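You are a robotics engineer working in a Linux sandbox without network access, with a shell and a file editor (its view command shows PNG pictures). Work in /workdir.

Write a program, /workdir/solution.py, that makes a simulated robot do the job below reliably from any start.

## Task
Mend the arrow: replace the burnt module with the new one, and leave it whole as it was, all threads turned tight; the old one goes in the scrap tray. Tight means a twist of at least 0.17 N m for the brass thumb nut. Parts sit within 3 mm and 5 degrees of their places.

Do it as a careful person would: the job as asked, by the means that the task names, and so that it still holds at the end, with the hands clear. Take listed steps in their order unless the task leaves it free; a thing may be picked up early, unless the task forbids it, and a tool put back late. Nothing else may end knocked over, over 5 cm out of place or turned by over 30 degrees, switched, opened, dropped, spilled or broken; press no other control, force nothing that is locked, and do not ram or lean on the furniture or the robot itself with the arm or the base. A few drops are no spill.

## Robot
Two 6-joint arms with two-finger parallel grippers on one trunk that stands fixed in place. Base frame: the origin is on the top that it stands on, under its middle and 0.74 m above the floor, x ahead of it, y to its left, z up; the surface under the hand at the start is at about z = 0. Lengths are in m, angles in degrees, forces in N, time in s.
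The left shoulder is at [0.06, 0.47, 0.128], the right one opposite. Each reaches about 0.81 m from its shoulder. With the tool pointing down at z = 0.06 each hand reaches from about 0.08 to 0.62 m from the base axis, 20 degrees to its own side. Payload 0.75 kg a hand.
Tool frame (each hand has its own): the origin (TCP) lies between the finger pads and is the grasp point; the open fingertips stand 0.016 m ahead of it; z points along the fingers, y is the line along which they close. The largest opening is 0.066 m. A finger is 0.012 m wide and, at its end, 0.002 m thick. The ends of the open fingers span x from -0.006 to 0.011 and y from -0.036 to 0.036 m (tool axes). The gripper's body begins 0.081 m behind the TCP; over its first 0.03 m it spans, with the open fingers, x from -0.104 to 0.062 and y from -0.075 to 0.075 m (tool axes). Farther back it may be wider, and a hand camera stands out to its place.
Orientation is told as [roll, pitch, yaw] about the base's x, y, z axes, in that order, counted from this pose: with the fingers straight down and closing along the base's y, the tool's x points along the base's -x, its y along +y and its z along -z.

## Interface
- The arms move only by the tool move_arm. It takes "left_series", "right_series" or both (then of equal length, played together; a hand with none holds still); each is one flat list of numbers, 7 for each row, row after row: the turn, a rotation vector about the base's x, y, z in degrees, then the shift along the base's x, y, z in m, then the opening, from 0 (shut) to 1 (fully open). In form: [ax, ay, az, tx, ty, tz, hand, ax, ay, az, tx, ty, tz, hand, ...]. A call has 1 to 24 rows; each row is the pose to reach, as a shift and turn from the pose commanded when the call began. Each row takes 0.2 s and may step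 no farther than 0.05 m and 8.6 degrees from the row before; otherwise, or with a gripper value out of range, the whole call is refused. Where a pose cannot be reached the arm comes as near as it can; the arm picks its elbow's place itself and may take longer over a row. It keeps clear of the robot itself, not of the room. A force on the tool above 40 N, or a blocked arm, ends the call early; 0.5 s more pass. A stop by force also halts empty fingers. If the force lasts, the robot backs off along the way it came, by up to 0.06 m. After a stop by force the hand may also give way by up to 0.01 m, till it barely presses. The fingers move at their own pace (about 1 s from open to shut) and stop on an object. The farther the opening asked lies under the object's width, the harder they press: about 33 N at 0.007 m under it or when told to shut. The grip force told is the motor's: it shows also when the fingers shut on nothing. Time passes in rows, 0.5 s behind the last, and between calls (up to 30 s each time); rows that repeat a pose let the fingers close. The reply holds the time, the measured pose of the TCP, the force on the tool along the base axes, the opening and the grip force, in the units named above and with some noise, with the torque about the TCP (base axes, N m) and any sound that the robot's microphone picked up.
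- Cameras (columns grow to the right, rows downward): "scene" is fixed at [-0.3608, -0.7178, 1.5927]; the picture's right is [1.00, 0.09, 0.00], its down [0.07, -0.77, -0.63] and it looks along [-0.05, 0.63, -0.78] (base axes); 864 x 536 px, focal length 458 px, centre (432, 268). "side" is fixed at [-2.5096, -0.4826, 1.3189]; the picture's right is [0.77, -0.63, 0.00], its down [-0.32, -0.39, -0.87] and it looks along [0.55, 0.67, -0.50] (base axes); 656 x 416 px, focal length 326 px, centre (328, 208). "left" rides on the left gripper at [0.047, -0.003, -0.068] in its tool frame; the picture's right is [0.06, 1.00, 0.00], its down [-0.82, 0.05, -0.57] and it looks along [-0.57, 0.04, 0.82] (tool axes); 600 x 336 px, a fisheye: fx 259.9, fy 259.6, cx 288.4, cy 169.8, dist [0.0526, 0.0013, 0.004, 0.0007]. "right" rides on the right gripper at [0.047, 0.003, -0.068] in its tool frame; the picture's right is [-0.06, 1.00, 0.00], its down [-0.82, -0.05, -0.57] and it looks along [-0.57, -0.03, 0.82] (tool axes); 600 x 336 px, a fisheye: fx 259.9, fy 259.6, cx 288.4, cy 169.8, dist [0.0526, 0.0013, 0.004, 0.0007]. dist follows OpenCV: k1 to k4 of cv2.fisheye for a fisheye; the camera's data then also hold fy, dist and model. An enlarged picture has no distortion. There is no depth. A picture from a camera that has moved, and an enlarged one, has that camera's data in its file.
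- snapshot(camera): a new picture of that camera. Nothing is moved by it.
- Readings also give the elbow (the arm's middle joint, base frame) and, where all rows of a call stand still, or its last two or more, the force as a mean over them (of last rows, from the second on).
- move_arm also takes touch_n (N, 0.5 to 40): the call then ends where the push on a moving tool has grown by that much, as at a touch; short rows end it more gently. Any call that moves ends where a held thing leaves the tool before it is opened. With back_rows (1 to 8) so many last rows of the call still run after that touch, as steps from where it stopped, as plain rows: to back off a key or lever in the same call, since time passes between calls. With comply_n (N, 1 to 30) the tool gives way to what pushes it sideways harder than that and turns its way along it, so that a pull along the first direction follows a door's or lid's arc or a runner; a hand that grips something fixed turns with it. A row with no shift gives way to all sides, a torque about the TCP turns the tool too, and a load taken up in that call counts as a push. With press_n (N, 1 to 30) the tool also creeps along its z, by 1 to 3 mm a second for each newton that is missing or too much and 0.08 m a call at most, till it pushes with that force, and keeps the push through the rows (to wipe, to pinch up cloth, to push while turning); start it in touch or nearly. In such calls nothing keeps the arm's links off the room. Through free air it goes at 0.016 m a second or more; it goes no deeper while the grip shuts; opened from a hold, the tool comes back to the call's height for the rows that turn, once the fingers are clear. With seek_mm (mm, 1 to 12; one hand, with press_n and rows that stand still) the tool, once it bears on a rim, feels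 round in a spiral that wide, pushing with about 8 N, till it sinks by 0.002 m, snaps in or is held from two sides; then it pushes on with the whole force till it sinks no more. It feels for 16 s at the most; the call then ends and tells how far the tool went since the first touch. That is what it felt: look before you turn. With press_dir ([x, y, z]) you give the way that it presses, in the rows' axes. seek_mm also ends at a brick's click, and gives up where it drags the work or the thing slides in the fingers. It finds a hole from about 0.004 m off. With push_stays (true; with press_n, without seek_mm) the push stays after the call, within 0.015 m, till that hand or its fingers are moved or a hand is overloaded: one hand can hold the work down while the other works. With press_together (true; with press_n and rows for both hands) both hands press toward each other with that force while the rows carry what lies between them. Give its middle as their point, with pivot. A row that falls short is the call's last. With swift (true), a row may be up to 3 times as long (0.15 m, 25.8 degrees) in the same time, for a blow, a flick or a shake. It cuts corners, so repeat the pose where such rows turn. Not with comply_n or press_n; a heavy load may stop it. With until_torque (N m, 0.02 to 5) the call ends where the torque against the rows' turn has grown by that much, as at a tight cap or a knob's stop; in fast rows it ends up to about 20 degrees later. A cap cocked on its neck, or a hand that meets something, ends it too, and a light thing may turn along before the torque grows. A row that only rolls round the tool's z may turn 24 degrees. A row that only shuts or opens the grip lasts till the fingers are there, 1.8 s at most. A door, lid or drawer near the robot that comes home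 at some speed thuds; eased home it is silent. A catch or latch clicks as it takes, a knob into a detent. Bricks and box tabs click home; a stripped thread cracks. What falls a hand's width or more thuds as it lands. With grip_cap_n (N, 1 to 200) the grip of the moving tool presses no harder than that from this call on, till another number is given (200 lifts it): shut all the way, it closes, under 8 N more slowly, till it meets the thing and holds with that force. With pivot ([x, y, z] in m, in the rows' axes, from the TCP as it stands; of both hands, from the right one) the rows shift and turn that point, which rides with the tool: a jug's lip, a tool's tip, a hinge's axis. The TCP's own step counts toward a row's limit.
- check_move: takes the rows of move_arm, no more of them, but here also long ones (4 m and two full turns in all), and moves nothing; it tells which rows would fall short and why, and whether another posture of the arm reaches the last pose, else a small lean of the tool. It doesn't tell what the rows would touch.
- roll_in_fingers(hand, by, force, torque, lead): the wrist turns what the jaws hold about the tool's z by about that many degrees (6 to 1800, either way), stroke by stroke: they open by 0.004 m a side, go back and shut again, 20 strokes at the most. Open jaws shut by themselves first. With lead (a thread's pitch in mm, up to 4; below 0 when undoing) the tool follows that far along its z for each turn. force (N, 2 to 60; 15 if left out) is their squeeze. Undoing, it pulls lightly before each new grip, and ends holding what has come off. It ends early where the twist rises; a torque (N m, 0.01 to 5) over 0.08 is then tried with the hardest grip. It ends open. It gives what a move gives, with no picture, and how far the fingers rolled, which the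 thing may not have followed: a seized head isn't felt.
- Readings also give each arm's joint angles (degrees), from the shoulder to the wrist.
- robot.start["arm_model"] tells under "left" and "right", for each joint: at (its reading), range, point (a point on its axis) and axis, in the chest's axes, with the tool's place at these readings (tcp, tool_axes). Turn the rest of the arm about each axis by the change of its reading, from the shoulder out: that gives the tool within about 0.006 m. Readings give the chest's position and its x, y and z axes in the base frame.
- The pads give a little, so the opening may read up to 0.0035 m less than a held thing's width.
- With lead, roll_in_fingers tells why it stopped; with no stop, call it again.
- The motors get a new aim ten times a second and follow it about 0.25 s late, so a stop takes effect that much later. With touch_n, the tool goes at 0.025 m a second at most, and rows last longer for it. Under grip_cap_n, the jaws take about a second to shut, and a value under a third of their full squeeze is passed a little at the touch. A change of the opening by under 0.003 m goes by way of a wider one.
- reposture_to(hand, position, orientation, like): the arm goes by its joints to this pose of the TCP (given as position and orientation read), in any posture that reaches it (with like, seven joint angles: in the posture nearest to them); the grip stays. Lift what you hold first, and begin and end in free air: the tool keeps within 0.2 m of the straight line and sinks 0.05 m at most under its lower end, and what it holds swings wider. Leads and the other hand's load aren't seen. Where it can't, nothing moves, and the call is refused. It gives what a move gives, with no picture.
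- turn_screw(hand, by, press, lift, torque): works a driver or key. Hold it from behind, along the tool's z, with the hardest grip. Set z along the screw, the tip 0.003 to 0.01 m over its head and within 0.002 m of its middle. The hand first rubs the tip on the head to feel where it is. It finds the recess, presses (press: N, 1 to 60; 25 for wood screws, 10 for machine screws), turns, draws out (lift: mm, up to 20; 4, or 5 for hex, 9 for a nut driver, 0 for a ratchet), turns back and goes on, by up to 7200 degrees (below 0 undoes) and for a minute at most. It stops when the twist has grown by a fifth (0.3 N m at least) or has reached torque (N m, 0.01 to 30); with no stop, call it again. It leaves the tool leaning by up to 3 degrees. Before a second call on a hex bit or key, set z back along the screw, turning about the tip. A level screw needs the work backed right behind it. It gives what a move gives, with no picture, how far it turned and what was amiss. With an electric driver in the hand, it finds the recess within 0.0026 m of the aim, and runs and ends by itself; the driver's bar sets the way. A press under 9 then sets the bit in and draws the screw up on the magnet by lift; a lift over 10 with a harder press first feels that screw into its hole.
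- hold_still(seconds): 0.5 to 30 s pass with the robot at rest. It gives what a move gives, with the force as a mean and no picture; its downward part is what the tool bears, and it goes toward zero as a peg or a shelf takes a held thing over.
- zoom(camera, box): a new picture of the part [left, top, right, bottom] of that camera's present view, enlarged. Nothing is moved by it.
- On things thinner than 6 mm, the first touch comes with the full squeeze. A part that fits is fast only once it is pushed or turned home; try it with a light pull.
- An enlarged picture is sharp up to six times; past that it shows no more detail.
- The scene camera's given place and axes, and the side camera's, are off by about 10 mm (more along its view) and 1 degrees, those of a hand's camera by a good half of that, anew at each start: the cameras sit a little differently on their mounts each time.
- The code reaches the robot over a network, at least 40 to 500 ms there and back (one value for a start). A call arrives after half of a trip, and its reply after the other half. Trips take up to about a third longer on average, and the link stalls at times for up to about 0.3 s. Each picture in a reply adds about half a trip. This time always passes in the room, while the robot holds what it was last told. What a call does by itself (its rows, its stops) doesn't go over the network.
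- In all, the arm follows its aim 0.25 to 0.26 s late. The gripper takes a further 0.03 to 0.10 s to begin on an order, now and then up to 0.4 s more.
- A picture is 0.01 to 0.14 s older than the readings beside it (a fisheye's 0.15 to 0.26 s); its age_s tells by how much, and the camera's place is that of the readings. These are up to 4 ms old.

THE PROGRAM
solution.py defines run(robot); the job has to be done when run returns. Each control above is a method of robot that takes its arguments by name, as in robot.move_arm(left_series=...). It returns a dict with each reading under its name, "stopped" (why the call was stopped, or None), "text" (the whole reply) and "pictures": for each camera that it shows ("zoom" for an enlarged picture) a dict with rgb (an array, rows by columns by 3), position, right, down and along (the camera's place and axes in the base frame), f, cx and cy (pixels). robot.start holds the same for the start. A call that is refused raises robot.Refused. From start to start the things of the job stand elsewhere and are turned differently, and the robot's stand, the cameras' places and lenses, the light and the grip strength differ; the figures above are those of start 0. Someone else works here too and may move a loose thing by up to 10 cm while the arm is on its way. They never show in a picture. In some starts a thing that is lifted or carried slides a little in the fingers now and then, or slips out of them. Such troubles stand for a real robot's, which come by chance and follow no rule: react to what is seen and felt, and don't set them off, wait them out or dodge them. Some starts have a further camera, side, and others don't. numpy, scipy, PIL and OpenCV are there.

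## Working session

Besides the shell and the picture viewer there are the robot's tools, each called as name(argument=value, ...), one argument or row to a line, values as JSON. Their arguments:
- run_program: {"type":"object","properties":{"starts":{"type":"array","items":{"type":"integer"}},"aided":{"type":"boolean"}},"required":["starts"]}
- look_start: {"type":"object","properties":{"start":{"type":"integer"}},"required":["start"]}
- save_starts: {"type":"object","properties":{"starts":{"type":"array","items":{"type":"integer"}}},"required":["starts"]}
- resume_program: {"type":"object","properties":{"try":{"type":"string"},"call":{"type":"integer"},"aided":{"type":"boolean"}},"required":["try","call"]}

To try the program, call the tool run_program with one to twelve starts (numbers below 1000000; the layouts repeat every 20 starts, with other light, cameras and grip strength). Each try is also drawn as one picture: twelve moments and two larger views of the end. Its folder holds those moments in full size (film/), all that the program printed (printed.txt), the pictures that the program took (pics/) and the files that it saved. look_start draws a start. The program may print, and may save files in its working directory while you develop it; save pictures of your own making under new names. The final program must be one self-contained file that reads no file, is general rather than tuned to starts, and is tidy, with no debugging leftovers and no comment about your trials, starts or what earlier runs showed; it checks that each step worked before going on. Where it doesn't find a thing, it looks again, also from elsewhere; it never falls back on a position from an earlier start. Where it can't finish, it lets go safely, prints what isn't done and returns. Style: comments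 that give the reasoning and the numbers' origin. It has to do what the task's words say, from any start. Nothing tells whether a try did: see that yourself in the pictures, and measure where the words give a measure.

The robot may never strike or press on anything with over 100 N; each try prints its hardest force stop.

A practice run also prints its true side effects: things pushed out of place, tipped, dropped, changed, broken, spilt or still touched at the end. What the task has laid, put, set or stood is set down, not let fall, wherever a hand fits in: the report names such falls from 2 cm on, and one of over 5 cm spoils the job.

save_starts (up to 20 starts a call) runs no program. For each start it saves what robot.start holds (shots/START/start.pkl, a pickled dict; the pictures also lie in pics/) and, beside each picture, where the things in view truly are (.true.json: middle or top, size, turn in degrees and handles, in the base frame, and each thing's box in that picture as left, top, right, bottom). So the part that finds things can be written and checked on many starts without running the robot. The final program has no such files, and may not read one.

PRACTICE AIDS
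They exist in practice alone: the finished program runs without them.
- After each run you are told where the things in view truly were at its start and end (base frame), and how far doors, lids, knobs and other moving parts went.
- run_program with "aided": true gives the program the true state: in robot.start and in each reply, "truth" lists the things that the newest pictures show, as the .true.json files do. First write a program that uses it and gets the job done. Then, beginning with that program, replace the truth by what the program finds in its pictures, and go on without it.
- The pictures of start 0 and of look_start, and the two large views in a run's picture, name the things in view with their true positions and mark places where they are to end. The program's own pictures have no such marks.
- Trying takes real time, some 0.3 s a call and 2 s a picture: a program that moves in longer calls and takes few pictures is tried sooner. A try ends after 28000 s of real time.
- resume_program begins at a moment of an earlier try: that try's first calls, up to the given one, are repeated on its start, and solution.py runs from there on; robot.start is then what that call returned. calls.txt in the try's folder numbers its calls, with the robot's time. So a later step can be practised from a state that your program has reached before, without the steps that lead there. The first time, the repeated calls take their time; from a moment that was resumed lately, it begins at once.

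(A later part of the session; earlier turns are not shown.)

```bash
cd /workdir/dev; grep -v "settle\|  roll\|held True" ../runs/051_start514/trace.txt | cut -c1-260 | head -230
```

```text
[0] ===== fit_nut
[1] travel left (327.9,153.5,160.0,y3.4,t0.0) miss [ 1.87 -2.01  3.93 -0.38 -0.75  0.24] q [49. 12. 87.  2. 80. 52.] sag [-0.09 -1.01  1.13  0.31 -1.45 -0.07] 
[2]   fit#0 sign 0.99/186 (328.3,154.2,0.8,y-86.1,t0.2) d=[ 0.42  0.79  0.8   0.17 -0.07 -0.02] s=0.3 
[2] FOUND sign (328.3,154.2,0.8,y-86.1,t0.2) back 0.421 
[2] plan hood 1 places -> left (-0.0,-0.0,28.0,y90.0,t0.0) 
[3] travel left (333.3,79.2,76.6,y3.9,t0.2) miss [-2.    2.59 -1.97  0.51  0.53 -0.28] q [54. 27. 80.  3. 72. 57.] sag [-0.05 -0.98  0.7   0.16 -1.76  0.29] 
[4]   fit#1 sign 0.91/274 (327.5,153.7,0.7,y-86.3,t0.1) d=[-0.85 -0.57  0.74 -0.08 -0.01 -0.2 ] s=0.2 
[6]   fit#2 sign 0.90/275 (327.4,153.5,1.0,y-86.4,t0.2) d=[-0.04 -0.13  0.98 -0.12 -0.17 -0.02] s=0.2 
[13]   fit#3 sign 0.91/242 (327.6,153.3,1.3,y-86.4,t0.1) d=[ 0.16 -0.21  1.26 -0.06 -0.13 -0.03] s=0.1 
[14] GRIP hood left 0.0472 (332.2,78.2,41.7,y3.6,t0.8) 
[17]   set_down 2.0 -> (332.6,80.9,45.9,y11.8,t1.1) F [-0.4  0.3  8.2] load (332.9,80.6,17.6,y-78.2,t0.4) 
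[20] DISLODGED [('arrow sig', [0.332, 0.152, 0.024], -86.0, 0), ('grey hood', [0.337, 0.08, 0.031], -78.0, 1), ('new modul', [0.351, 0.079, 0.022], -86.0, 0), ('brass thu', [0.223, 0.079, 0.007], -16.0, 0), ('burnt mod', [0.302, -0.125, 0.014], 34.0, 0), ('scr
[21] travel left (219.6,81.0,110.0,y11.9,t0.0) miss [-0.82 -3.69  2.77 -0.82 -0.1  -0.37] q [67. 15. 93.  3. 71. 77.] sag [-0.   -0.87  0.73  0.   -1.21  0.38] 
[22]   fit#4 thumb nut 0.70/56 (220.2,80.4,-0.1,y-156.9,t0.0) d=[ 0.57 -0.6  -0.09 -0.03 -0.02 -0.26] s=1.3 
[22]   fit#5 thumb nut 0.70/56 (220.2,80.4,-0.1,y-157.2,t0.0) d=[ 0.58 -0.59 -0.12 -0.01  0.   -0.57] s=1.4 
[22] FOUND thumb nut (220.2,80.4,-0.1,y-156.9,t0.0) back 0.421 
[22] plan thumb nut 8 places -> left (-0.0,0.0,21.0,y0.0,t0.0) 
[24] travel left (220.2,80.5,49.9,y-156.9,t0.0) miss [-0.16  1.34  1.99  0.14 -0.04  0.11] q [ 67.  19.  99.   2.  61. -91.] sag [ 0.   -0.55  0.65  0.1  -1.57  0.27] 
[25]   fit#6 thumb nut 0.89/70 (219.2,80.0,0.5,y-155.6,t0.1) d=[-1.04 -0.47  0.52 -0.03  0.04  1.25] s=0.8 
[27]   fit#7 thumb nut 0.85/67 (219.1,79.9,0.5,y-155.9,t0.0) d=[-0.1  -0.12  0.45 -0.03  0.04 -0.31] s=0.8 
[29]   fit#8 thumb nut 0.94/74 (219.2,79.9,0.8,y-157.1,t0.1) d=[ 0.08  0.08  0.85 -0.06  0.08 -1.18] s=0.6 
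[32] GRIP thumb nut left 0.0238 (218.7,80.3,21.1,y-157.5,t0.2) 
[34]   fit#9 thumb nut 0.98/49 (216.9,82.5,18.3,y-157.3,t0.8) d=[-0.1   0.03 -0.04 -0.16  0.34  0.  ] s=0.8 
[34] stroke [-145.  145.] 
[36] travel left (307.1,77.4,83.8,y89.1,t0.7) miss [ 1.43 -0.8  -1.32  0.02 -0.1   0.16] q [ 57.  24.  84.   3.  70. 145.] sag [ 0.17 -0.81  0.18 -0.06 -1.17  0.32] 
[37]   fit#10 thumb nut 0.92/46 (308.7,76.3,62.1,y89.6,t0.4) d=[-0.01  0.09 -0.08  0.33 -0.02 -0.  ] s=0.8 
[37]   fit#11 sign 0.63/157 (327.2,153.6,0.7,y-86.1,t0.2) d=[-0.3   0.21  0.68 -0.16 -0.08  0.29] s=0.2 
[37]   fit#12 sign 0.63/157 (327.2,153.6,0.7,y-86.1,t0.2) d=[-0.3   0.21  0.69 -0.16 -0.08  0.29] s=0.2 
[37]   over_seat [ 1.02  1.27 15.03  0.21  0.43 -0.14] 
[38]   fit#13 thumb nut 0.92/46 (308.7,76.3,62.1,y89.6,t0.4) d=[ 0.    0.02 -0.    0.06 -0.   -0.01] s=0.8 
[38]   fit#14 sign 0.63/155 (326.9,153.8,0.5,y-86.2,t0.1) d=[-0.38  0.25  0.46 -0.1  -0.11 -0.06] s=0.3 
[38]   fit#15 sign 0.63/155 (326.9,153.8,0.4,y-86.2,t0.2) d=[-0.38  0.25  0.45 -0.1  -0.12 -0.07] s=0.3 
[38]   over_seat [ 1.26  1.77 15.35  0.18  0.43 -0.08] 
[43]   fit#16 thumb nut 0.88/44 (306.4,77.6,49.8,y90.0,t0.2) d=[ 0.04  0.08 -0.11  0.1  -0.03 -0.01] s=0.8 
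[43]   fit#17 sign 0.60/139 (327.8,153.5,0.3,y-86.3,t0.1) d=[ 0.92 -0.37  0.28  0.04 -0.04 -0.13] s=0.3 
[43]   fit#18 sign 0.60/139 (327.8,153.5,0.3,y-86.3,t0.1) d=[ 0.92 -0.37  0.26  0.05 -0.02 -0.13] s=0.3 
[43]   over_seat None 
[45] travel left (326.8,153.8,160.0,y89.5,t0.0) miss [ 0.68 -2.64  3.7  -0.9  -0.13 -0.12] q [ 49.  11.  88.   3.  79. 137.] sag [ 0.24 -0.97  0.96 -0.26 -1.34  0.43] 
[46]   fit#19 sign 0.96/99 (327.7,153.9,0.7,y-86.2,t0.1) d=[ 0.9   0.03  0.66 -0.04 -0.04 -0.02] s=0.8 
[46] FOUND sign (327.7,153.9,0.7,y-86.2,t0.1) back 0.421 
[46] Trying again: the thumb nut and its seat do not show as they did.
[46] RECOVER [('arrow sig', [0.332, 0.152, 0.024], -86.0, 0), ('grey hood', [0.337, 0.08, 0.031], -78.0, 1), ('new modul', [0.351, 0.079, 0.022], -86.0, 0), ('brass thu', [0.331, 0.148, 0.15], -130.0, 0), ('marked cl', [0.27, -0.53, 0.005], -90.0, 0), ('scrap 
[47] travel left (327.7,153.9,160.0,y89.4,t0.0) miss [ 0.06  0.42 -0.87  0.1  -0.07 -0.  ] q [ 49.  12.  88.   3.  79. 137.] sag [ 0.23 -0.96  0.78 -0.15 -1.2   0.43] 
[48]   fit#20 sign 1.00/90 (327.8,153.5,0.7,y-86.2,t0.1) d=[ 0.05 -0.43  0.65 -0.07  0.   -0.02] s=1.5 
[48] FOUND sign (327.8,153.5,0.7,y-86.2,t0.1) back 0.421 
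[49] travel left (332.7,78.6,132.7,y89.4,t0.0) miss [-1.38  0.5  -1.23  0.57  0.18  0.08] q [ 54.  25.  73.   2.  81. 143.] sag [ 0.05 -1.17  0.88  0.03 -1.66  0.15] 
[50]   fit#21 sign 0.96/158 (327.0,153.4,0.9,y-86.1,t0.2) d=[-0.75 -0.03  0.9  -0.17 -0.01  0.06] s=0.3 
[50]   off_seat hood None 
[52] travel left (332.1,78.6,133.1,y-150.5,t0.0) miss [ 1.05 -0.44 -0.35 -0.13 -0.25  0.24] q [ 54.  25.  73.   2.  81. -97.] sag [ 0.05 -1.2   0.86  0.17 -1.37 -0.09] 
[53]   fit#23 sign 0.93/124 (328.0,152.3,0.4,y-86.1,t0.2) d=[ 0.98 -1.12  0.43 -0.19  0.04  0.03] s=0.4 
[53]   off_seat hood None 
[55] travel left (333.1,77.5,132.7,y89.7,t0.0) miss [-0.21 -0.42 -0.17 -0.21  0.14 -0.66] q [ 54.  25.  73.   3.  81. 142.] sag [ 0.05 -1.19  0.8  -0.07 -1.23  0.65] 
[56]   fit#25 sign 0.90/148 (327.2,153.3,0.7,y-86.1,t0.2) d=[-0.79  0.97  0.74 -0.18 -0.02  0.01] s=0.3 
[56]   off_seat hood None 
[57] travel left (219.9,20.4,50.5,y89.0,t1.1) miss [ 0.86  1.25  2.36 -0.16 -0.11  0.16] q [ 69.  28.  84.   3.  66. 157.] sag [ 0.18 -0.73  0.51 -0.02 -1.2   0.65] 
[58]   fit#27 thumb nut 0.98/49 (220.9,21.2,32.3,y89.5,t0.5) d=[ 0.   -0.03 -0.1  -0.31  0.06 -0.01] s=0.8 
[60]   set_down 6.0 -> (218.9,21.0,21.4,y89.2,t0.7) F [ 0.5 -1.6 12.2] load (219.0,20.8,0.8,y89.5,t0.1) 
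[64]   fit#28 thumb nut 0.91/74 (218.8,20.5,0.3,y89.3,t0.0) d=[-0.18 -0.26  0.27 -0.02  0.   -0.22] s=0.9 
[65] travel left (218.8,20.5,110.0,y89.2,t0.0) miss [ 1.25 -1.31 -0.53  0.04 -0.08  0.45] q [ 69.  26.  76.   3.  77. 158.] sag [ 0.16 -1.15  0.59  0.1  -1.37  0.04] 
[66]   fit#29 thumb nut 0.81/65 (219.1,20.5,-0.0,y89.5,t0.0) d=[ 0.29  0.01 -0.03  0.01 -0.01  0.21] s=1.3 
[66] FOUND thumb nut (219.1,20.5,-0.0,y89.5,t0.0) back 0.421 
[66] plan thumb nut 80 places -> left (-0.0,0.0,21.0,y0.0,t0.0) 
[67] travel left (219.1,20.5,50.0,y89.5,t0.0) miss [-0.5  -0.63  3.26 -0.61 -0.03 -0.29] q [ 70.  29.  83.   3.  67. 158.] sag [ 0.16 -0.62  0.36 -0.1  -1.08  0.39] 
[68]   fit#30 thumb nut 0.85/68 (219.0,20.6,0.1,y91.2,t0.0) d=[-0.12  0.12  0.11  0.   -0.01  1.7 ] s=0.9 
[70]   fit#31 thumb nut 0.80/64 (219.0,20.7,0.3,y93.7,t0.0) d=[ 0.04  0.12  0.33  0.03 -0.02  2.45] s=0.8 
[72]   fit#32 thumb nut 0.88/70 (219.0,20.3,0.8,y96.7,t0.1) d=[-0.04 -0.43  0.85  0.07  0.02  3.02] s=0.6 
[77] GRIP thumb nut left 0.0238 (218.9,20.1,22.0,y96.5,t0.4) 
[79]   fit#33 thumb nut 0.98/50 (219.1,20.7,19.7,y96.8,t0.1) d=[ 0.02  0.1   0.46 -0.08  0.03  0.  ] s=0.8 
[82] travel left (220.2,99.9,50.6,y141.6,t0.4) miss [ 0.2  -1.41  4.89 -0.7  -0.29  0.07] q [  66.   16.  103.    2.   59. -154.] sag [ 0.06 -0.19 -0.06  0.02 -1.04  0.42] 
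[83]   fit#34 thumb nut 0.94/46 (220.7,98.0,33.7,y141.9,t0.7) d=[ 0.36 -0.3  -1.17 -0.01  0.06 -0.  ] s=0.8 
[85]   set_down 7.1 -> (219.9,99.0,22.6,y141.5,t0.6) F [-1.1  1.4 14.1] load (220.1,98.7,0.8,y141.7,t0.3) 
[89]   fit#35 thumb nut 0.88/70 (219.6,99.0,0.1,y141.1,t0.0) d=[-0.48  0.19  0.13  0.    0.   -0.59] s=0.8 
[90] travel left (332.3,78.6,110.0,y171.5,t0.0) miss [ 1.81 -0.44 -1.21  0.25  0.    0.04] q [  54.   26.   76.    2.   77. -135.] sag [ 0.15 -0.99  0.71  0.02 -1.56  0.44] 
[91]   fit#36 hood 0.88/145 (332.2,81.2,16.4,y-78.5,t0.1) d=[-0.12  2.61  3.68  0.11  0.07  7.6 ] s=0.6 
[91] FOUND hood (332.2,81.2,16.4,y-78.5,t0.1) back 0.421 
[91] plan hood 1 places -> left (-0.0,-0.0,28.0,y90.0,t0.0) 
[93] travel left (332.3,81.1,80.4,y11.5,t0.1) miss [-0.13 -0.8  -0.38 -0.25 -0.12 -0.  ] q [54. 27. 80.  3. 72. 64.] sag [ 0.1  -0.94  0.56 -0.03 -1.18  0.41] 
[94]   fit#37 hood 0.96/158 (333.3,81.7,17.0,y-78.1,t0.3) d=[ 1.12  0.53  4.28 -0.11 -0.23  0.36] s=0.3 
[96]   fit#38 hood 0.96/158 (333.3,81.2,17.3,y-78.1,t0.3) d=[ 0.02 -0.47  4.55 -0.14 -0.23  0.02] s=0.2 
[98]   fit#39 hood 0.95/156 (333.2,81.1,17.3,y-78.1,t0.4) d=[-0.01 -0.17  4.55 -0.3  -0.25  0.06] s=0.2 
[99] GRIP hood left 0.0472 (333.1,82.0,45.7,y12.1,t0.4) 
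[100]   HEARD pop
[101]   fit#40 hood 0.89/132 (332.6,82.7,59.7,y-77.8,t0.3) d=[-0.04 -0.08  0.06 -0.31 -0.21  0.16] s=0.2 
[102] travel left (332.6,78.6,88.4,y3.9,t0.4) miss [-0.94 -0.26  1.25 -0.29 -0.28  0.01] q [54. 27. 79.  2. 74. 57.] sag [ 0.06 -0.86  0.31  0.13 -1.34 -0.2 ] 
[103]   fit#41 hood 0.87/129 (331.5,78.2,61.2,y-86.1,t0.7) d=[ 0.02 -0.06 -0.01 -0.16 -0.05 -0.01] s=0.2 
[103]   fit#42 sign 0.95/113 (327.6,153.2,0.6,y-86.3,t0.3) d=[ 0.38 -0.1   0.64  0.33  0.06 -0.15] s=0.5 
[103]   over_seat [-0.25 -1.05 49.01  0.35 -1.    0.14] 
[104]   fit#43 hood 0.88/130 (331.5,78.2,61.2,y-86.1,t0.8) d=[-0.02 -0.05  0.02 -0.1   0.02 -0.  ] s=0.2 
[104]   fit#44 sign 0.95/113 (327.5,153.3,0.6,y-86.2,t0.3) d=[-0.07  0.15  0.59  0.33  0.07  0.01] s=0.5 
[104]   over_seat [-0.08 -1.04 49.09  0.33 -1.09  0.14] 
[110]   fit#45 hood 0.93/137 (332.8,78.4,22.9,y-86.2,t0.5) d=[-0.07 -0.04  0.05 -0.09  0.06  0.03] s=0.2 
[110]   fit#46 sign 0.88/89 (327.6,153.3,1.2,y-86.2,t0.1) d=[ 0.09 -0.06  1.18  0.01 -0.08  0.09] s=0.3 
[110]   over_seat [-0.01  0.15  9.69  0.02  0.51 -0.04] 
[111]   set_down 9.7 -> (333.0,77.7,41.4,y3.7,t1.3) F [ 2.9 -2.5  7. ] load (332.7,78.1,13.0,y-86.3,t0.3) 
[112]   press left 6 -> (333.0,77.7,41.2,y3.8,t1.2) F [ 4.7 -5.1 10.4] other [ 0.3 -0.1  0.5] 
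[113]   fit#47 hood 0.89/132 (332.8,78.0,13.0,y-86.2,t0.4) d=[ 0.02 -0.03  0.08 -0.03 -0.16 -0.05] s=0.2 
[113]   fit#48 sign 0.91/84 (327.6,153.2,1.1,y-86.1,t0.1) d=[ 0.   -0.04  1.09 -0.04 -0.11  0.03] s=0.3 
[113]   over_seat [ 0.4   0.04 -0.13  0.22  0.2  -0.09] 
[117]   fit#49 sign 0.87/120 (328.0,153.4,1.0,y-86.1,t0.2) d=[ 0.35  0.22  0.95 -0.02 -0.2   0.02] s=0.3 
[117]   fit#50 hood 0.96/158 (332.6,78.3,12.8,y-86.2,t0.3) d=[-0.38 -0.3  -0.17  0.04 -0.11 -0.12] s=0.3 
[117]   off_seat hood [ 0.27 -0.4  -0.17  0.11  0.03 -0.12] 
[118] travel left (219.6,99.0,110.0,y3.8,t0.0) miss [ 2.21 -1.32  5.8  -0.56 -0.22 -0.44] q [65. 12. 97.  3. 70. 68.] sag [ 0.29 -0.8   1.05  0.07 -1.66  0.73] 
[119]   fit#51 thumb nut 0.81/65 (220.8,98.8,-0.3,y142.0,t0.0) d=[ 1.18 -0.16 -0.34 -0.   -0.02  0.94] s=1.3 
[119] FOUND thumb nut (220.8,98.8,-0.3,y142.0,t0.0) back 0.421 
[119] plan thumb nut 8 places -> left (-0.0,0.0,21.0,y0.0,t0.0) 
[121] travel left (220.8,98.8,49.7,y142.0,t0.0) miss [-1.74  0.97  0.55  0.14 -0.06  0.33] q [  66.   17.  103.    2.   60. -153.] sag [ 0.06 -0.55  0.78  0.19 -1.75  0.14] 
[122]   fit#52 thumb nut 0.88/70 (219.6,99.0,-0.0,y141.7,t0.0) d=[-1.21  0.21 -0.    0.01  0.02 -0.38] s=0.8 
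[124]   fit#53 thumb nut 0.90/72 (219.4,99.2,0.1,y143.0,t0.0) d=[-0.17  0.24  0.15  0.03  0.03  1.38] s=0.7 
[126]   fit#54 thumb nut 0.84/66 (219.5,99.1,0.4,y143.4,t0.1) d=[ 0.04 -0.16  0.4   0.05  0.03  0.35] s=0.6 
[127] GRIP thumb nut left 0.0234 (218.7,99.1,19.8,y143.0,t0.3) 
[129]   fit#55 thumb nut 0.92/46 (218.9,101.6,18.5,y143.6,t0.7) d=[-0.25  0.22  0.14  0.25  0.37 -0.  ] s=0.8 
[129] stroke [-145.  145.] 
[132] travel left (307.9,77.4,82.3,y89.1,t0.3) miss [-0.22 -0.39 -1.1   0.28  0.14  0.17] q [ 57.  25.  83.   3.  71. 145.] sag [-0.09 -0.7   0.24  0.19 -1.41  0.04] 
[133]   fit#56 thumb nut 0.94/47 (307.7,76.8,61.9,y89.7,t0.5) d=[ 0.03  0.12 -0.13  0.22  0.01  0.  ] s=0.8 
[133]   fit#57 sign 0.94/226 (327.4,153.8,0.6,y-86.3,t0.2) d=[-0.6   0.34  0.6   0.06 -0.24 -0.22] s=0.2 
[133]   over_seat [ 0.56  0.69 15.23 -0.16  0.44  0.39] 
[134]   fit#58 thumb nut 0.94/47 (307.7,76.8,61.8,y89.7,t0.5) d=[ 0.01  0.02 -0.03  0.05 -0.01  0.  ] s=0.7 
[134]   fit#59 sign 0.95/239 (327.3,153.8,0.7,y-86.3,t0.4) d=[-0.04  0.05  0.66  0.06 -0.42  0.02] s=0.2 
[134]   over_seat [ 0.59  0.93 15.2  -0.33  0.51  0.37] 
[140]   fit#60 thumb nut 0.92/46 (306.6,77.6,52.0,y89.1,t0.4) d=[-0.01  0.16 -0.2   0.19  0.02  0.  ] s=0.8 
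[140]   fit#61 sign 0.87/206 (327.0,153.7,0.5,y-86.3,t0.2) d=[-0.21 -0.14  0.45  0.04 -0.16 -0.01] s=0.2 
[140]   over_seat [-0.42 -0.13  5.47 -0.05  0.4  -0.2 ] 
[141]   set_down 5.5 -> (308.1,76.5,67.0,y89.0,t0.9) F [ 1.9 -2.2  8.8] load (308.3,76.2,47.4,y89.4,t0.6) 
[143]   fit#62 thumb nut 0.96/48 (305.2,73.8,47.1,y160.2,t1.1) d=[-0.01  0.01 -0.04  0.05  0.32 -0.  ] s=0.8 
[143]   fit#63 sign 0.89/169 (327.0,153.1,0.5,y-86.4,t0.4) d=[-0.04 -0.62  0.46 -0.27 -0.31 -0.1 ] s=0.3 
[143]   over_seat [   2.98   -1.45    0.2    -0.39   -1.39 -113.39] 
[143] Trying again: the thumb nut stands on the stud's end.
[145] RECOVER [('arrow sig', [0.332, 0.152, 0.024], -86.0, 0), ('grey hood', [0.336, 0.077, 0.026], -86.0, 0), ('new modul', [0.351, 0.079, 0.023], -86.0, 0), ('brass thu', [0.311, 0.072, 0.082], -67.0, 1), ('burnt mod', [0.302, -0.125, 0.014], 34.0, 0), ('scr
[146] travel left (326.9,153.1,160.0,y159.9,t0.0) miss [ 0.46 -2.11  4.03 -0.31 -0.56 -0.05] q [  49.   11.   87.    2.   80. -152.] sag [-0.21 -0.82  0.8   0.16 -1.22  0.05] 
[147]   fit#64 sign 0.98/158 (327.7,152.6,0.6,y-86.2,t0.1) d=[ 0.78 -0.48  0.58 -0.01  0.09  0.19] s=0.3 
[147] FOUND sign (327.7,152.6,0.6,y-86.2,t0.1) back 0.421 
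[148] travel left (332.7,77.8,132.6,y159.8,t0.0) miss [ 0.64  2.66 -3.82  0.36  0.44  0.16] q [  54.   25.   74.    3.   81. -147.] sag [ 0.1  -0.96  0.29  0.01 -1.11  0.22] 
[149]   fit#65 sign 0.93/117 (327.7,153.0,-0.1,y-86.1,t0.1) d=[-0.06  0.37 -0.05 -0.06 -0.01  0.16] s=0.5 
[149]   fit#66 hood 1.00/114 (332.2,78.1,12.8,y-86.2,t0.8) d=[-0.63 -0.11  0.78 -0.37 -0.72 -0.17] s=0.9 
[149]   off_seat hood [ 0.07 -0.63  0.78  0.69 -0.42 -0.17] 
[150] travel left (219.6,40.1,49.6,y160.0,t1.1) miss [ 0.08 -1.14  3.54 -0.08 -0.14 -0.21] q [  69.   25.   89.    2.   64. -132.] sag [ 0.02 -0.8   0.76  0.12 -1.62  0.31] 
[151]   fit#67 thumb nut 0.98/49 (220.2,38.8,33.7,y160.2,t0.3) d=[ 0.09 -0.04  0.12 -0.13 -0.14 -0.  ] s=0.8 
[153]   set_down 7.5 -> (220.4,40.3,19.8,y160.2,t1.0) F [-0.6 -0.3 12.6] load (220.8,40.1,0.3,y160.6,t0.3) 
[157]   fit#68 thumb nut 0.84/67 (221.3,39.8,0.6,y160.2,t0.0) d=[ 0.34 -0.31  0.63  0.01  0.03 -0.49] s=0.7 
[158] travel left (221.3,39.8,110.0,y160.6,t0.0) miss [ 1.07  0.02 -0.29  0.13 -0.34 -0.14] q [  68.   22.   82.    2.   75. -132.] sag [ 0.   -0.83  0.27  0.23 -1.33  0.15] 
[159]   fit#69 thumb nut 0.85/68 (221.9,39.7,-0.1,y160.6,t0.0) d=[ 0.65 -0.04 -0.07  0.   -0.02  0.36] s=1.2 
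[159] FOUND thumb nut (221.9,39.7,-0.1,y160.6,t0.0) back 0.421 
[159] plan thumb nut 8 places -> left (-0.0,0.0,21.0,y0.0,t0.0) 
[160] travel left (221.9,39.7,49.9,y160.6,t0.0) miss [ 0.3  -1.77  2.93 -0.38 -0.01 -0.13] q [  68.   26.   87.    3.   65. -132.] sag [ 0.   -0.69  0.65  0.19 -1.48  0.15] 
[161]   fit#70 thumb nut 0.82/65 (221.5,39.8,0.7,y159.0,t0.1) d=[-0.36  0.02  0.66  0.02  0.05 -1.52] s=0.8 
[163]   fit#71 thumb nut 0.84/66 (221.5,39.7,0.7,y158.3,t0.1) d=[-0.06 -0.06  0.74  0.02  0.06 -0.74] s=0.7 
[165]   fit#72 thumb nut 0.91/72 (221.3,40.0,1.0,y158.4,t0.1) d=[-0.22  0.26  0.96  0.03  0.14  0.12] s=0.6 
[166] GRIP thumb nut left 0.0234 (221.9,39.7,22.7,y158.2,t0.2) 
[168]   fit#73 thumb nut 0.94/49 (220.6,42.0,16.6,y158.3,t0.8) d=[-0.26  0.13 -0.2   0.15  0.54 -0.  ] s=0.9 
[168] stroke [-145.  145.] 
[171] travel left (307.9,75.8,84.2,y89.2,t0.9) miss [ 0.66 -0.66  1.69  0.11  0.06 -0.14] q [ 57.  25.  83.   3.  71. 144.] sag [ 0.06 -0.8   0.49  0.09 -1.44  0.2 ] 
[172]   fit#74 thumb nut 0.90/47 (308.5,76.1,63.7,y89.3,t0.3) d=[-0.04  0.22 -0.26  0.25  0.01  0.01] s=0.8 
[172]   fit#75 sign 0.95/243 (327.3,153.6,0.5,y-86.3,t0.4) d=[-0.42  0.58  0.52  0.04 -0.39 -0.2 ] s=0.2 
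[172]   over_seat [ 1.04  1.63 17.12 -0.43  0.29  0.06] 
[173]   fit#76 thumb nut 0.90/47 (308.5,76.2,63.5,y89.3,t0.5) d=[ 0.03  0.12 -0.16  0.17  0.    0.  ] s=0.8 
[173]   fit#77 sign 0.95/241 (327.2,153.6,0.5,y-86.3,t0.4) d=[-0.01  0.05  0.49  0.02 -0.41 -0.01] s=0.2 
[173]   over_seat [ 0.99  1.74 16.96 -0.44  0.48  0.07] 
[176]   fit#78 thumb nut 0.88/46 (306.7,77.0,51.3,y89.5,t0.0) d=[ 0.05  0.12 -0.13  0.18 -0.03  0.  ] s=0.8 
[176]   fit#79 sign 0.91/211 (327.3,153.5,0.6,y-86.3,t0.2) d=[ 0.16 -0.09  0.58  0.03 -0.21 -0.01] s=0.2 
[176]   over_seat [ 0.03 -0.35  4.62 -0.2   0.    0.27] 
[177]   set_down 4.6 -> (306.8,75.4,69.2,y89.1,t1.8) F [ 1.4 -1.5  9.6] load (306.9,76.2,46.7,y89.3,t0.5) 
[179]   fit#80 thumb nut 0.94/49 (301.7,72.7,46.6,y159.7,t2.0) d=[-0.06  0.03 -0.15  0.08  0.35 -0.01] s=0.9 
[179]   fit#81 sign 0.89/168 (327.0,152.9,0.2,y-86.4,t0.4) d=[-0.35 -0.63  0.24 -0.3  -0.31 -0.1 ] s=0.3 
[179]   over_seat [   3.66   -5.07   -0.1    -0.37   -2.5  -113.88] 
[179] Trying again: the thumb nut stands on the stud's end.
[181] RECOVER [('arrow sig', [0.332, 0.152, 0.024], -86.0, 0), ('grey hood', [0.336, 0.077, 0.026], -86.0, 0), ('new modul', [0.351, 0.079, 0.023], -86.0, 0), ('brass thu', [0.307, 0.073, 0.079], -66.0, 1), ('burnt mod', [0.302, -0.125, 0.014], 34.0, 0), ('scr
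[182] travel left (326.9,152.9,160.0,y159.2,t0.0) miss [ 0.92 -3.12  5.14 -0.59  0.05 -0.32] q [  49.   12.   87.    3.   80. -153.] sag [ 0.28 -1.09  1.23 -0.22 -1.69  0.42] 
[183]   fit#82 sign 0.98/159 (328.1,152.8,0.6,y-86.2,t0.1) d=[ 1.15 -0.08  0.6  -0.01  0.12  0.13] s=0.3 
[183] FOUND sign (328.1,152.8,0.6,y-86.2,t0.1) back 0.421 
[184] travel left (333.0,78.0,132.6,y158.8,t0.0) miss [-1.85  1.02 -3.18  0.51 -0.03 -0.18] q [  54.   25.   74.    2.   81. -148.] sag [ 0.03 -1.09  0.62  0.1  -1.48  0.3 ] 
[185]   fit#83 sign 0.93/116 (327.7,153.3,-0.2,y-86.1,t0.1) d=[-0.41  0.47 -0.16 -0.07 -0.01  0.13] s=0.5 
[185]   fit#84 hood 1.00/118 (332.2,78.3,12.9,y-86.3,t0.9) d=[-0.55 -0.16  1.01 -0.3  -0.83 -0.17] s=0.9 
[185]   off_seat hood [ 0.12 -0.56  1.01  0.81 -0.36 -0.17] 
[185] stroke [-145.  145.] 
[187] travel left (307.7,76.0,84.8,y89.3,t1.8) miss [ 0.85 -1.38  1.54 -0.25 -0.26  0.18] q [ 56.  24.  84.   4.  69. 145.] sag [-0.01 -1.07  0.89  0.19 -1.42  0.05] 
[188]   fit#85 thumb nut 0.92/48 (308.7,75.3,63.8,y89.6,t0.7) d=[-0.07 -0.1   0.15 -0.34  0.    0.  ] s=0.9 
[188]   fit#86 sign 0.96/242 (327.7,153.7,0.6,y-86.3,t0.4) d=[-0.01  0.38  0.55  0.01 -0.4  -0.18] s=0.2 
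[188]   over_seat [ 2.03  1.43 17.21 -0.18 -0.66  0.37] 
[190]   fit#87 thumb nut 0.92/48 (307.2,76.8,64.0,y89.6,t0.5) d=[-0.05 -0.04  0.06 -0.13  0.04  0.01] s=0.8 
[190]   fit#88 sign 0.94/235 (327.3,153.6,0.5,y-86.3,t0.4) d=[-0.33 -0.06  0.53 -0.04 -0.38  0.02] s=0.2 
[190]   over_seat [ 0.43  0.34 17.32 -0.47 -0.41  0.35] 
[191]   fit#89 thumb nut 0.92/48 (307.2,76.8,64.0,y89.7,t0.4) d=[ 0.03  0.02 -0.02  0.04  0.01  0.01] s=0.8 
[191]   fit#90 sign 0.94/234 (327.3,153.6,0.5,y-86.3,t0.4) d=[ 0.1  -0.03  0.52 -0.04 -0.41  0.01] s=0.2 
[191]   over_seat [ 0.39  0.32 17.33 -0.51 -0.36  0.34] 
[200]   fit#91 thumb nut 0.90/47 (306.6,77.6,50.4,y89.3,t0.4) d=[ 0.05  0.1  -0.11  0.14 -0.03  0.  ] s=0.8 
[200]   fit#92 sign 0.96/224 (327.2,153.7,0.5,y-86.3,t0.2) d=[-0.1   0.05  0.45 -0.04 -0.14 -0.02] s=0.2 
[200]   over_seat [-0.42 -0.39  3.79  0.29 -0.02 -0.  ] 
[201]   set_down 3.8 -> (307.1,75.5,69.4,y89.0,t2.2) F [ 1.5 -2.5  9.5] load (307.4,76.3,46.8,y89.3,t1.0) 
[203]   fit#93 thumb nut 0.92/48 (302.3,73.7,46.8,y159.7,t1.9) d=[ 0.06  0.04 -0.02  0.02  0.17 -0.01] s=0.9 
[203]   fit#94 sign 0.89/168 (327.2,153.0,0.5,y-86.3,t0.4) d=[-0.02 -0.63  0.46 -0.25 -0.29 -0.05] s=0.3 
[203]   over_seat [   2.77   -4.63   -0.1     0.15   -2.32 -113.93] 
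[203] Trying again: the thumb nut stands on the stud's end.
[205] RECOVER [('arrow sig', [0.332, 0.152, 0.024], -86.0, 0), ('grey hood', [0.336, 0.077, 0.026], -86.0, 0), ('new modul', [0.351, 0.079, 0.023], -86.0, 0), ('brass thu', [0.308, 0.072, 0.08], -65.0, 2), ('burnt mod', [0.302, -0.125, 0.014], 34.0, 0), ('scra
[206] travel left (327.1,153.1,160.0,y159.5,t0.0) miss [-0.06 -0.95  2.09 -0.17  0.05  0.17] q [  49.   12.   88.    3.   80. -152.] sag [ 0.03 -1.35  1.17 -0.02 -1.86 -0.04] 
[207]   fit#95 sign 0.98/159 (328.1,152.4,0.5,y-86.2,t0.1) d=[ 0.92 -0.66  0.51 -0.03  0.11  0.14] s=0.3 
[207] FOUND sign (328.1,152.4,0.5,y-86.2,t0.1) back 0.421 
[208] travel left (333.1,77.6,132.5,y159.6,t0.0) miss [-0.24  0.63  0.04  0.02 -0.16 -0.45] q [  54.   25.   73.    2.   81. -148.] sag [-0.01 -1.15  0.86  0.13 -1.68  0.35] 
[209]   fit#96 sign 0.93/118 (327.7,152.7,-0.1,y-86.1,t0.1) d=[-0.36  0.26 -0.05 -0.09  0.01  0.06] s=0.5 
[209]   fit#97 hood 1.00/114 (332.2,77.7,12.8,y-86.2,t0.9) d=[-0.6  -0.14  0.75 -0.29 -0.8  -0.1 ] s=0.9 
[209]   off_seat hood [ 0.1  -0.61  0.75  0.78 -0.34 -0.11] 
[210] travel left (220.8,99.6,52.6,y159.2,t1.6) miss [ 1.46  2.1   2.06 -0.25 -0.03  0.34] q [  66.   15.  104.    1.   58. -135.] sag [ 0.33 -0.61  0.48  0.05 -1.59  0.38] 
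[211]   fit#98 thumb nut 1.00/52 (221.6,101.9,32.3,y159.7,t0.5) d=[ 0.16 -0.05  0.21 -0.15 -0.28  0.01] s=0.8 
[213]   set_down 8.4 -> (219.7,99.0,21.9,y159.0,t1.8) F [ 0.5  0.6 14.1] load (219.1,99.2,-0.5,y159.2,t0.5) 
[217]   fit#99 thumb nut 0.86/69 (219.4,99.6,0.2,y160.0,t0.0) d=[ 0.26  0.28  0.24  0.01 -0.    0.75] s=0.8 
[218] travel left (219.4,99.6,110.0,y159.1,t0.0) miss [-1.78 -1.69 -0.63  0.17 -0.05  0.06] q [  66.   12.   97.    2.   70. -136.] sag [-0.14 -0.71  0.48  0.21 -1.42 -0.2 ] 
[219]   fit#100 thumb nut 0.88/71 (219.6,99.3,-0.5,y160.3,t0.0) d=[ 0.22 -0.31 -0.54 -0.03 -0.02  0.32] s=1.2 
[219] FOUND thumb nut (219.6,99.3,-0.5,y160.3,t0.0) back 0.421 
[219] plan thumb nut 8 places -> left (-0.0,0.0,21.0,y0.0,t0.0) 
[220] travel left (219.6,99.3,49.5,y160.3,t0.0) miss [ 1.28  0.95  1.96 -0.55  0.09 -0.13] q [  65.   16.  103.    3.   59. -136.] sag [ 0.23 -0.2   0.12 -0.04 -1.1   0.47] 
[221]   fit#101 thumb nut 0.82/66 (219.5,99.4,0.2,y161.3,t0.0) d=[-0.09  0.11  0.16  0.02 -0.    0.98] s=0.8 
[223]   fit#102 thumb nut 0.89/70 (219.4,99.4,0.5,y160.2,t0.0) d=[-0.04 -0.05  0.48  0.    0.04 -1.04] s=0.7 
[225]   fit#103 thumb nut 0.93/74 (219.3,99.5,0.7,y161.2,t0.1) d=[-0.16  0.09  0.68  0.02  0.09  1.02] s=0.6 
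[233] GRIP thumb nut left 0.0234 (219.4,98.0,21.5,y161.2,t0.2) 
[235]   fit#104 thumb nut 0.94/49 (219.5,97.9,20.6,y161.2,t0.8) d=[0.09 0.05 0.09 0.2  0.71 0.  ] s=0.8 
[235] stroke [-145.  145.] 
[238] travel left (307.8,76.1,83.0,y89.2,t0.9) miss [-1.42 -0.64 -2.53  0.08 -0.07 -0.7 ] q [ 57.  25.  84.   3.  70. 144.] sag [-0.   -0.72  0.05  0.02 -1.03  0.59] 
[239]   fit#105 thumb nut 0.84/41 (306.4,75.1,58.2,y88.6,t0.9) d=[-0.09 -0.5  -1.53 -0.87  0.03 -0.  ] s=0.9 
[239]   fit#106 thumb nut 0.88/43 (306.4,75.7,57.4,y88.6,t0.2) d=[-0.03  0.09 -2.38 -0.23 -0.02 -0.  ] s=1.1 
[239]   fit#107 sign 0.93/222 (327.5,153.8,0.4,y-86.4,t0.3) d=[-0.21  1.09  0.44  0.03 -0.25 -0.22] s=0.2 
[239]   over_seat [ 2.11 -0.83 11.7  -0.28 -0.89 -0.47] 
[241]   fit#108 thumb nut 0.92/45 (307.2,76.8,62.5,y89.1,t0.1) d=[ 0.03  0.27 -0.41  0.21 -0.01 -0.  ] s=0.9 
[241]   fit#109 sign 0.96/245 (327.6,153.5,0.7,y-86.3,t0.4) d=[ 0.12 -0.3   0.75  0.02 -0.41  0.07] s=0.2 
[241]   over_seat [ 0.17  0.07 15.69 -0.5   0.05 -0.09] 
[242]   fit#110 thumb nut 0.94/46 (307.1,77.0,62.2,y89.1,t0.3) d=[-0.01  0.21 -0.24  0.28  0.01 -0.  ] s=0.8 
[242]   fit#111 sign 0.96/245 (327.5,153.5,0.6,y-86.3,t0.4) d=[-0.03  0.09  0.59  0.04 -0.4  -0.02] s=0.2 
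[242]   over_seat [ 0.04  0.17 15.63 -0.48  0.31 -0.06] 
[245]   fit#112 thumb nut 0.86/43 (307.5,77.1,52.0,y89.6,t0.4) d=[ 0.02  0.04 -0.04  0.05 -0.   -0.  ] s=0.9 
[245]   fit#113 sign 0.93/222 (327.4,153.2,0.6,y-86.3,t0.2) d=[-0.08 -0.31  0.6   0.05 -0.16  0.01] s=0.2 
[245]   over_seat [-0.38  0.34  5.32  0.22 -0.04  0.45] 
[246]   set_down 5.3 -> (307.0,76.8,68.9,y89.5,t0.6) F [ 1.5 -2.   8.1] load (307.2,77.2,46.0,y89.5,t0.4) 
```

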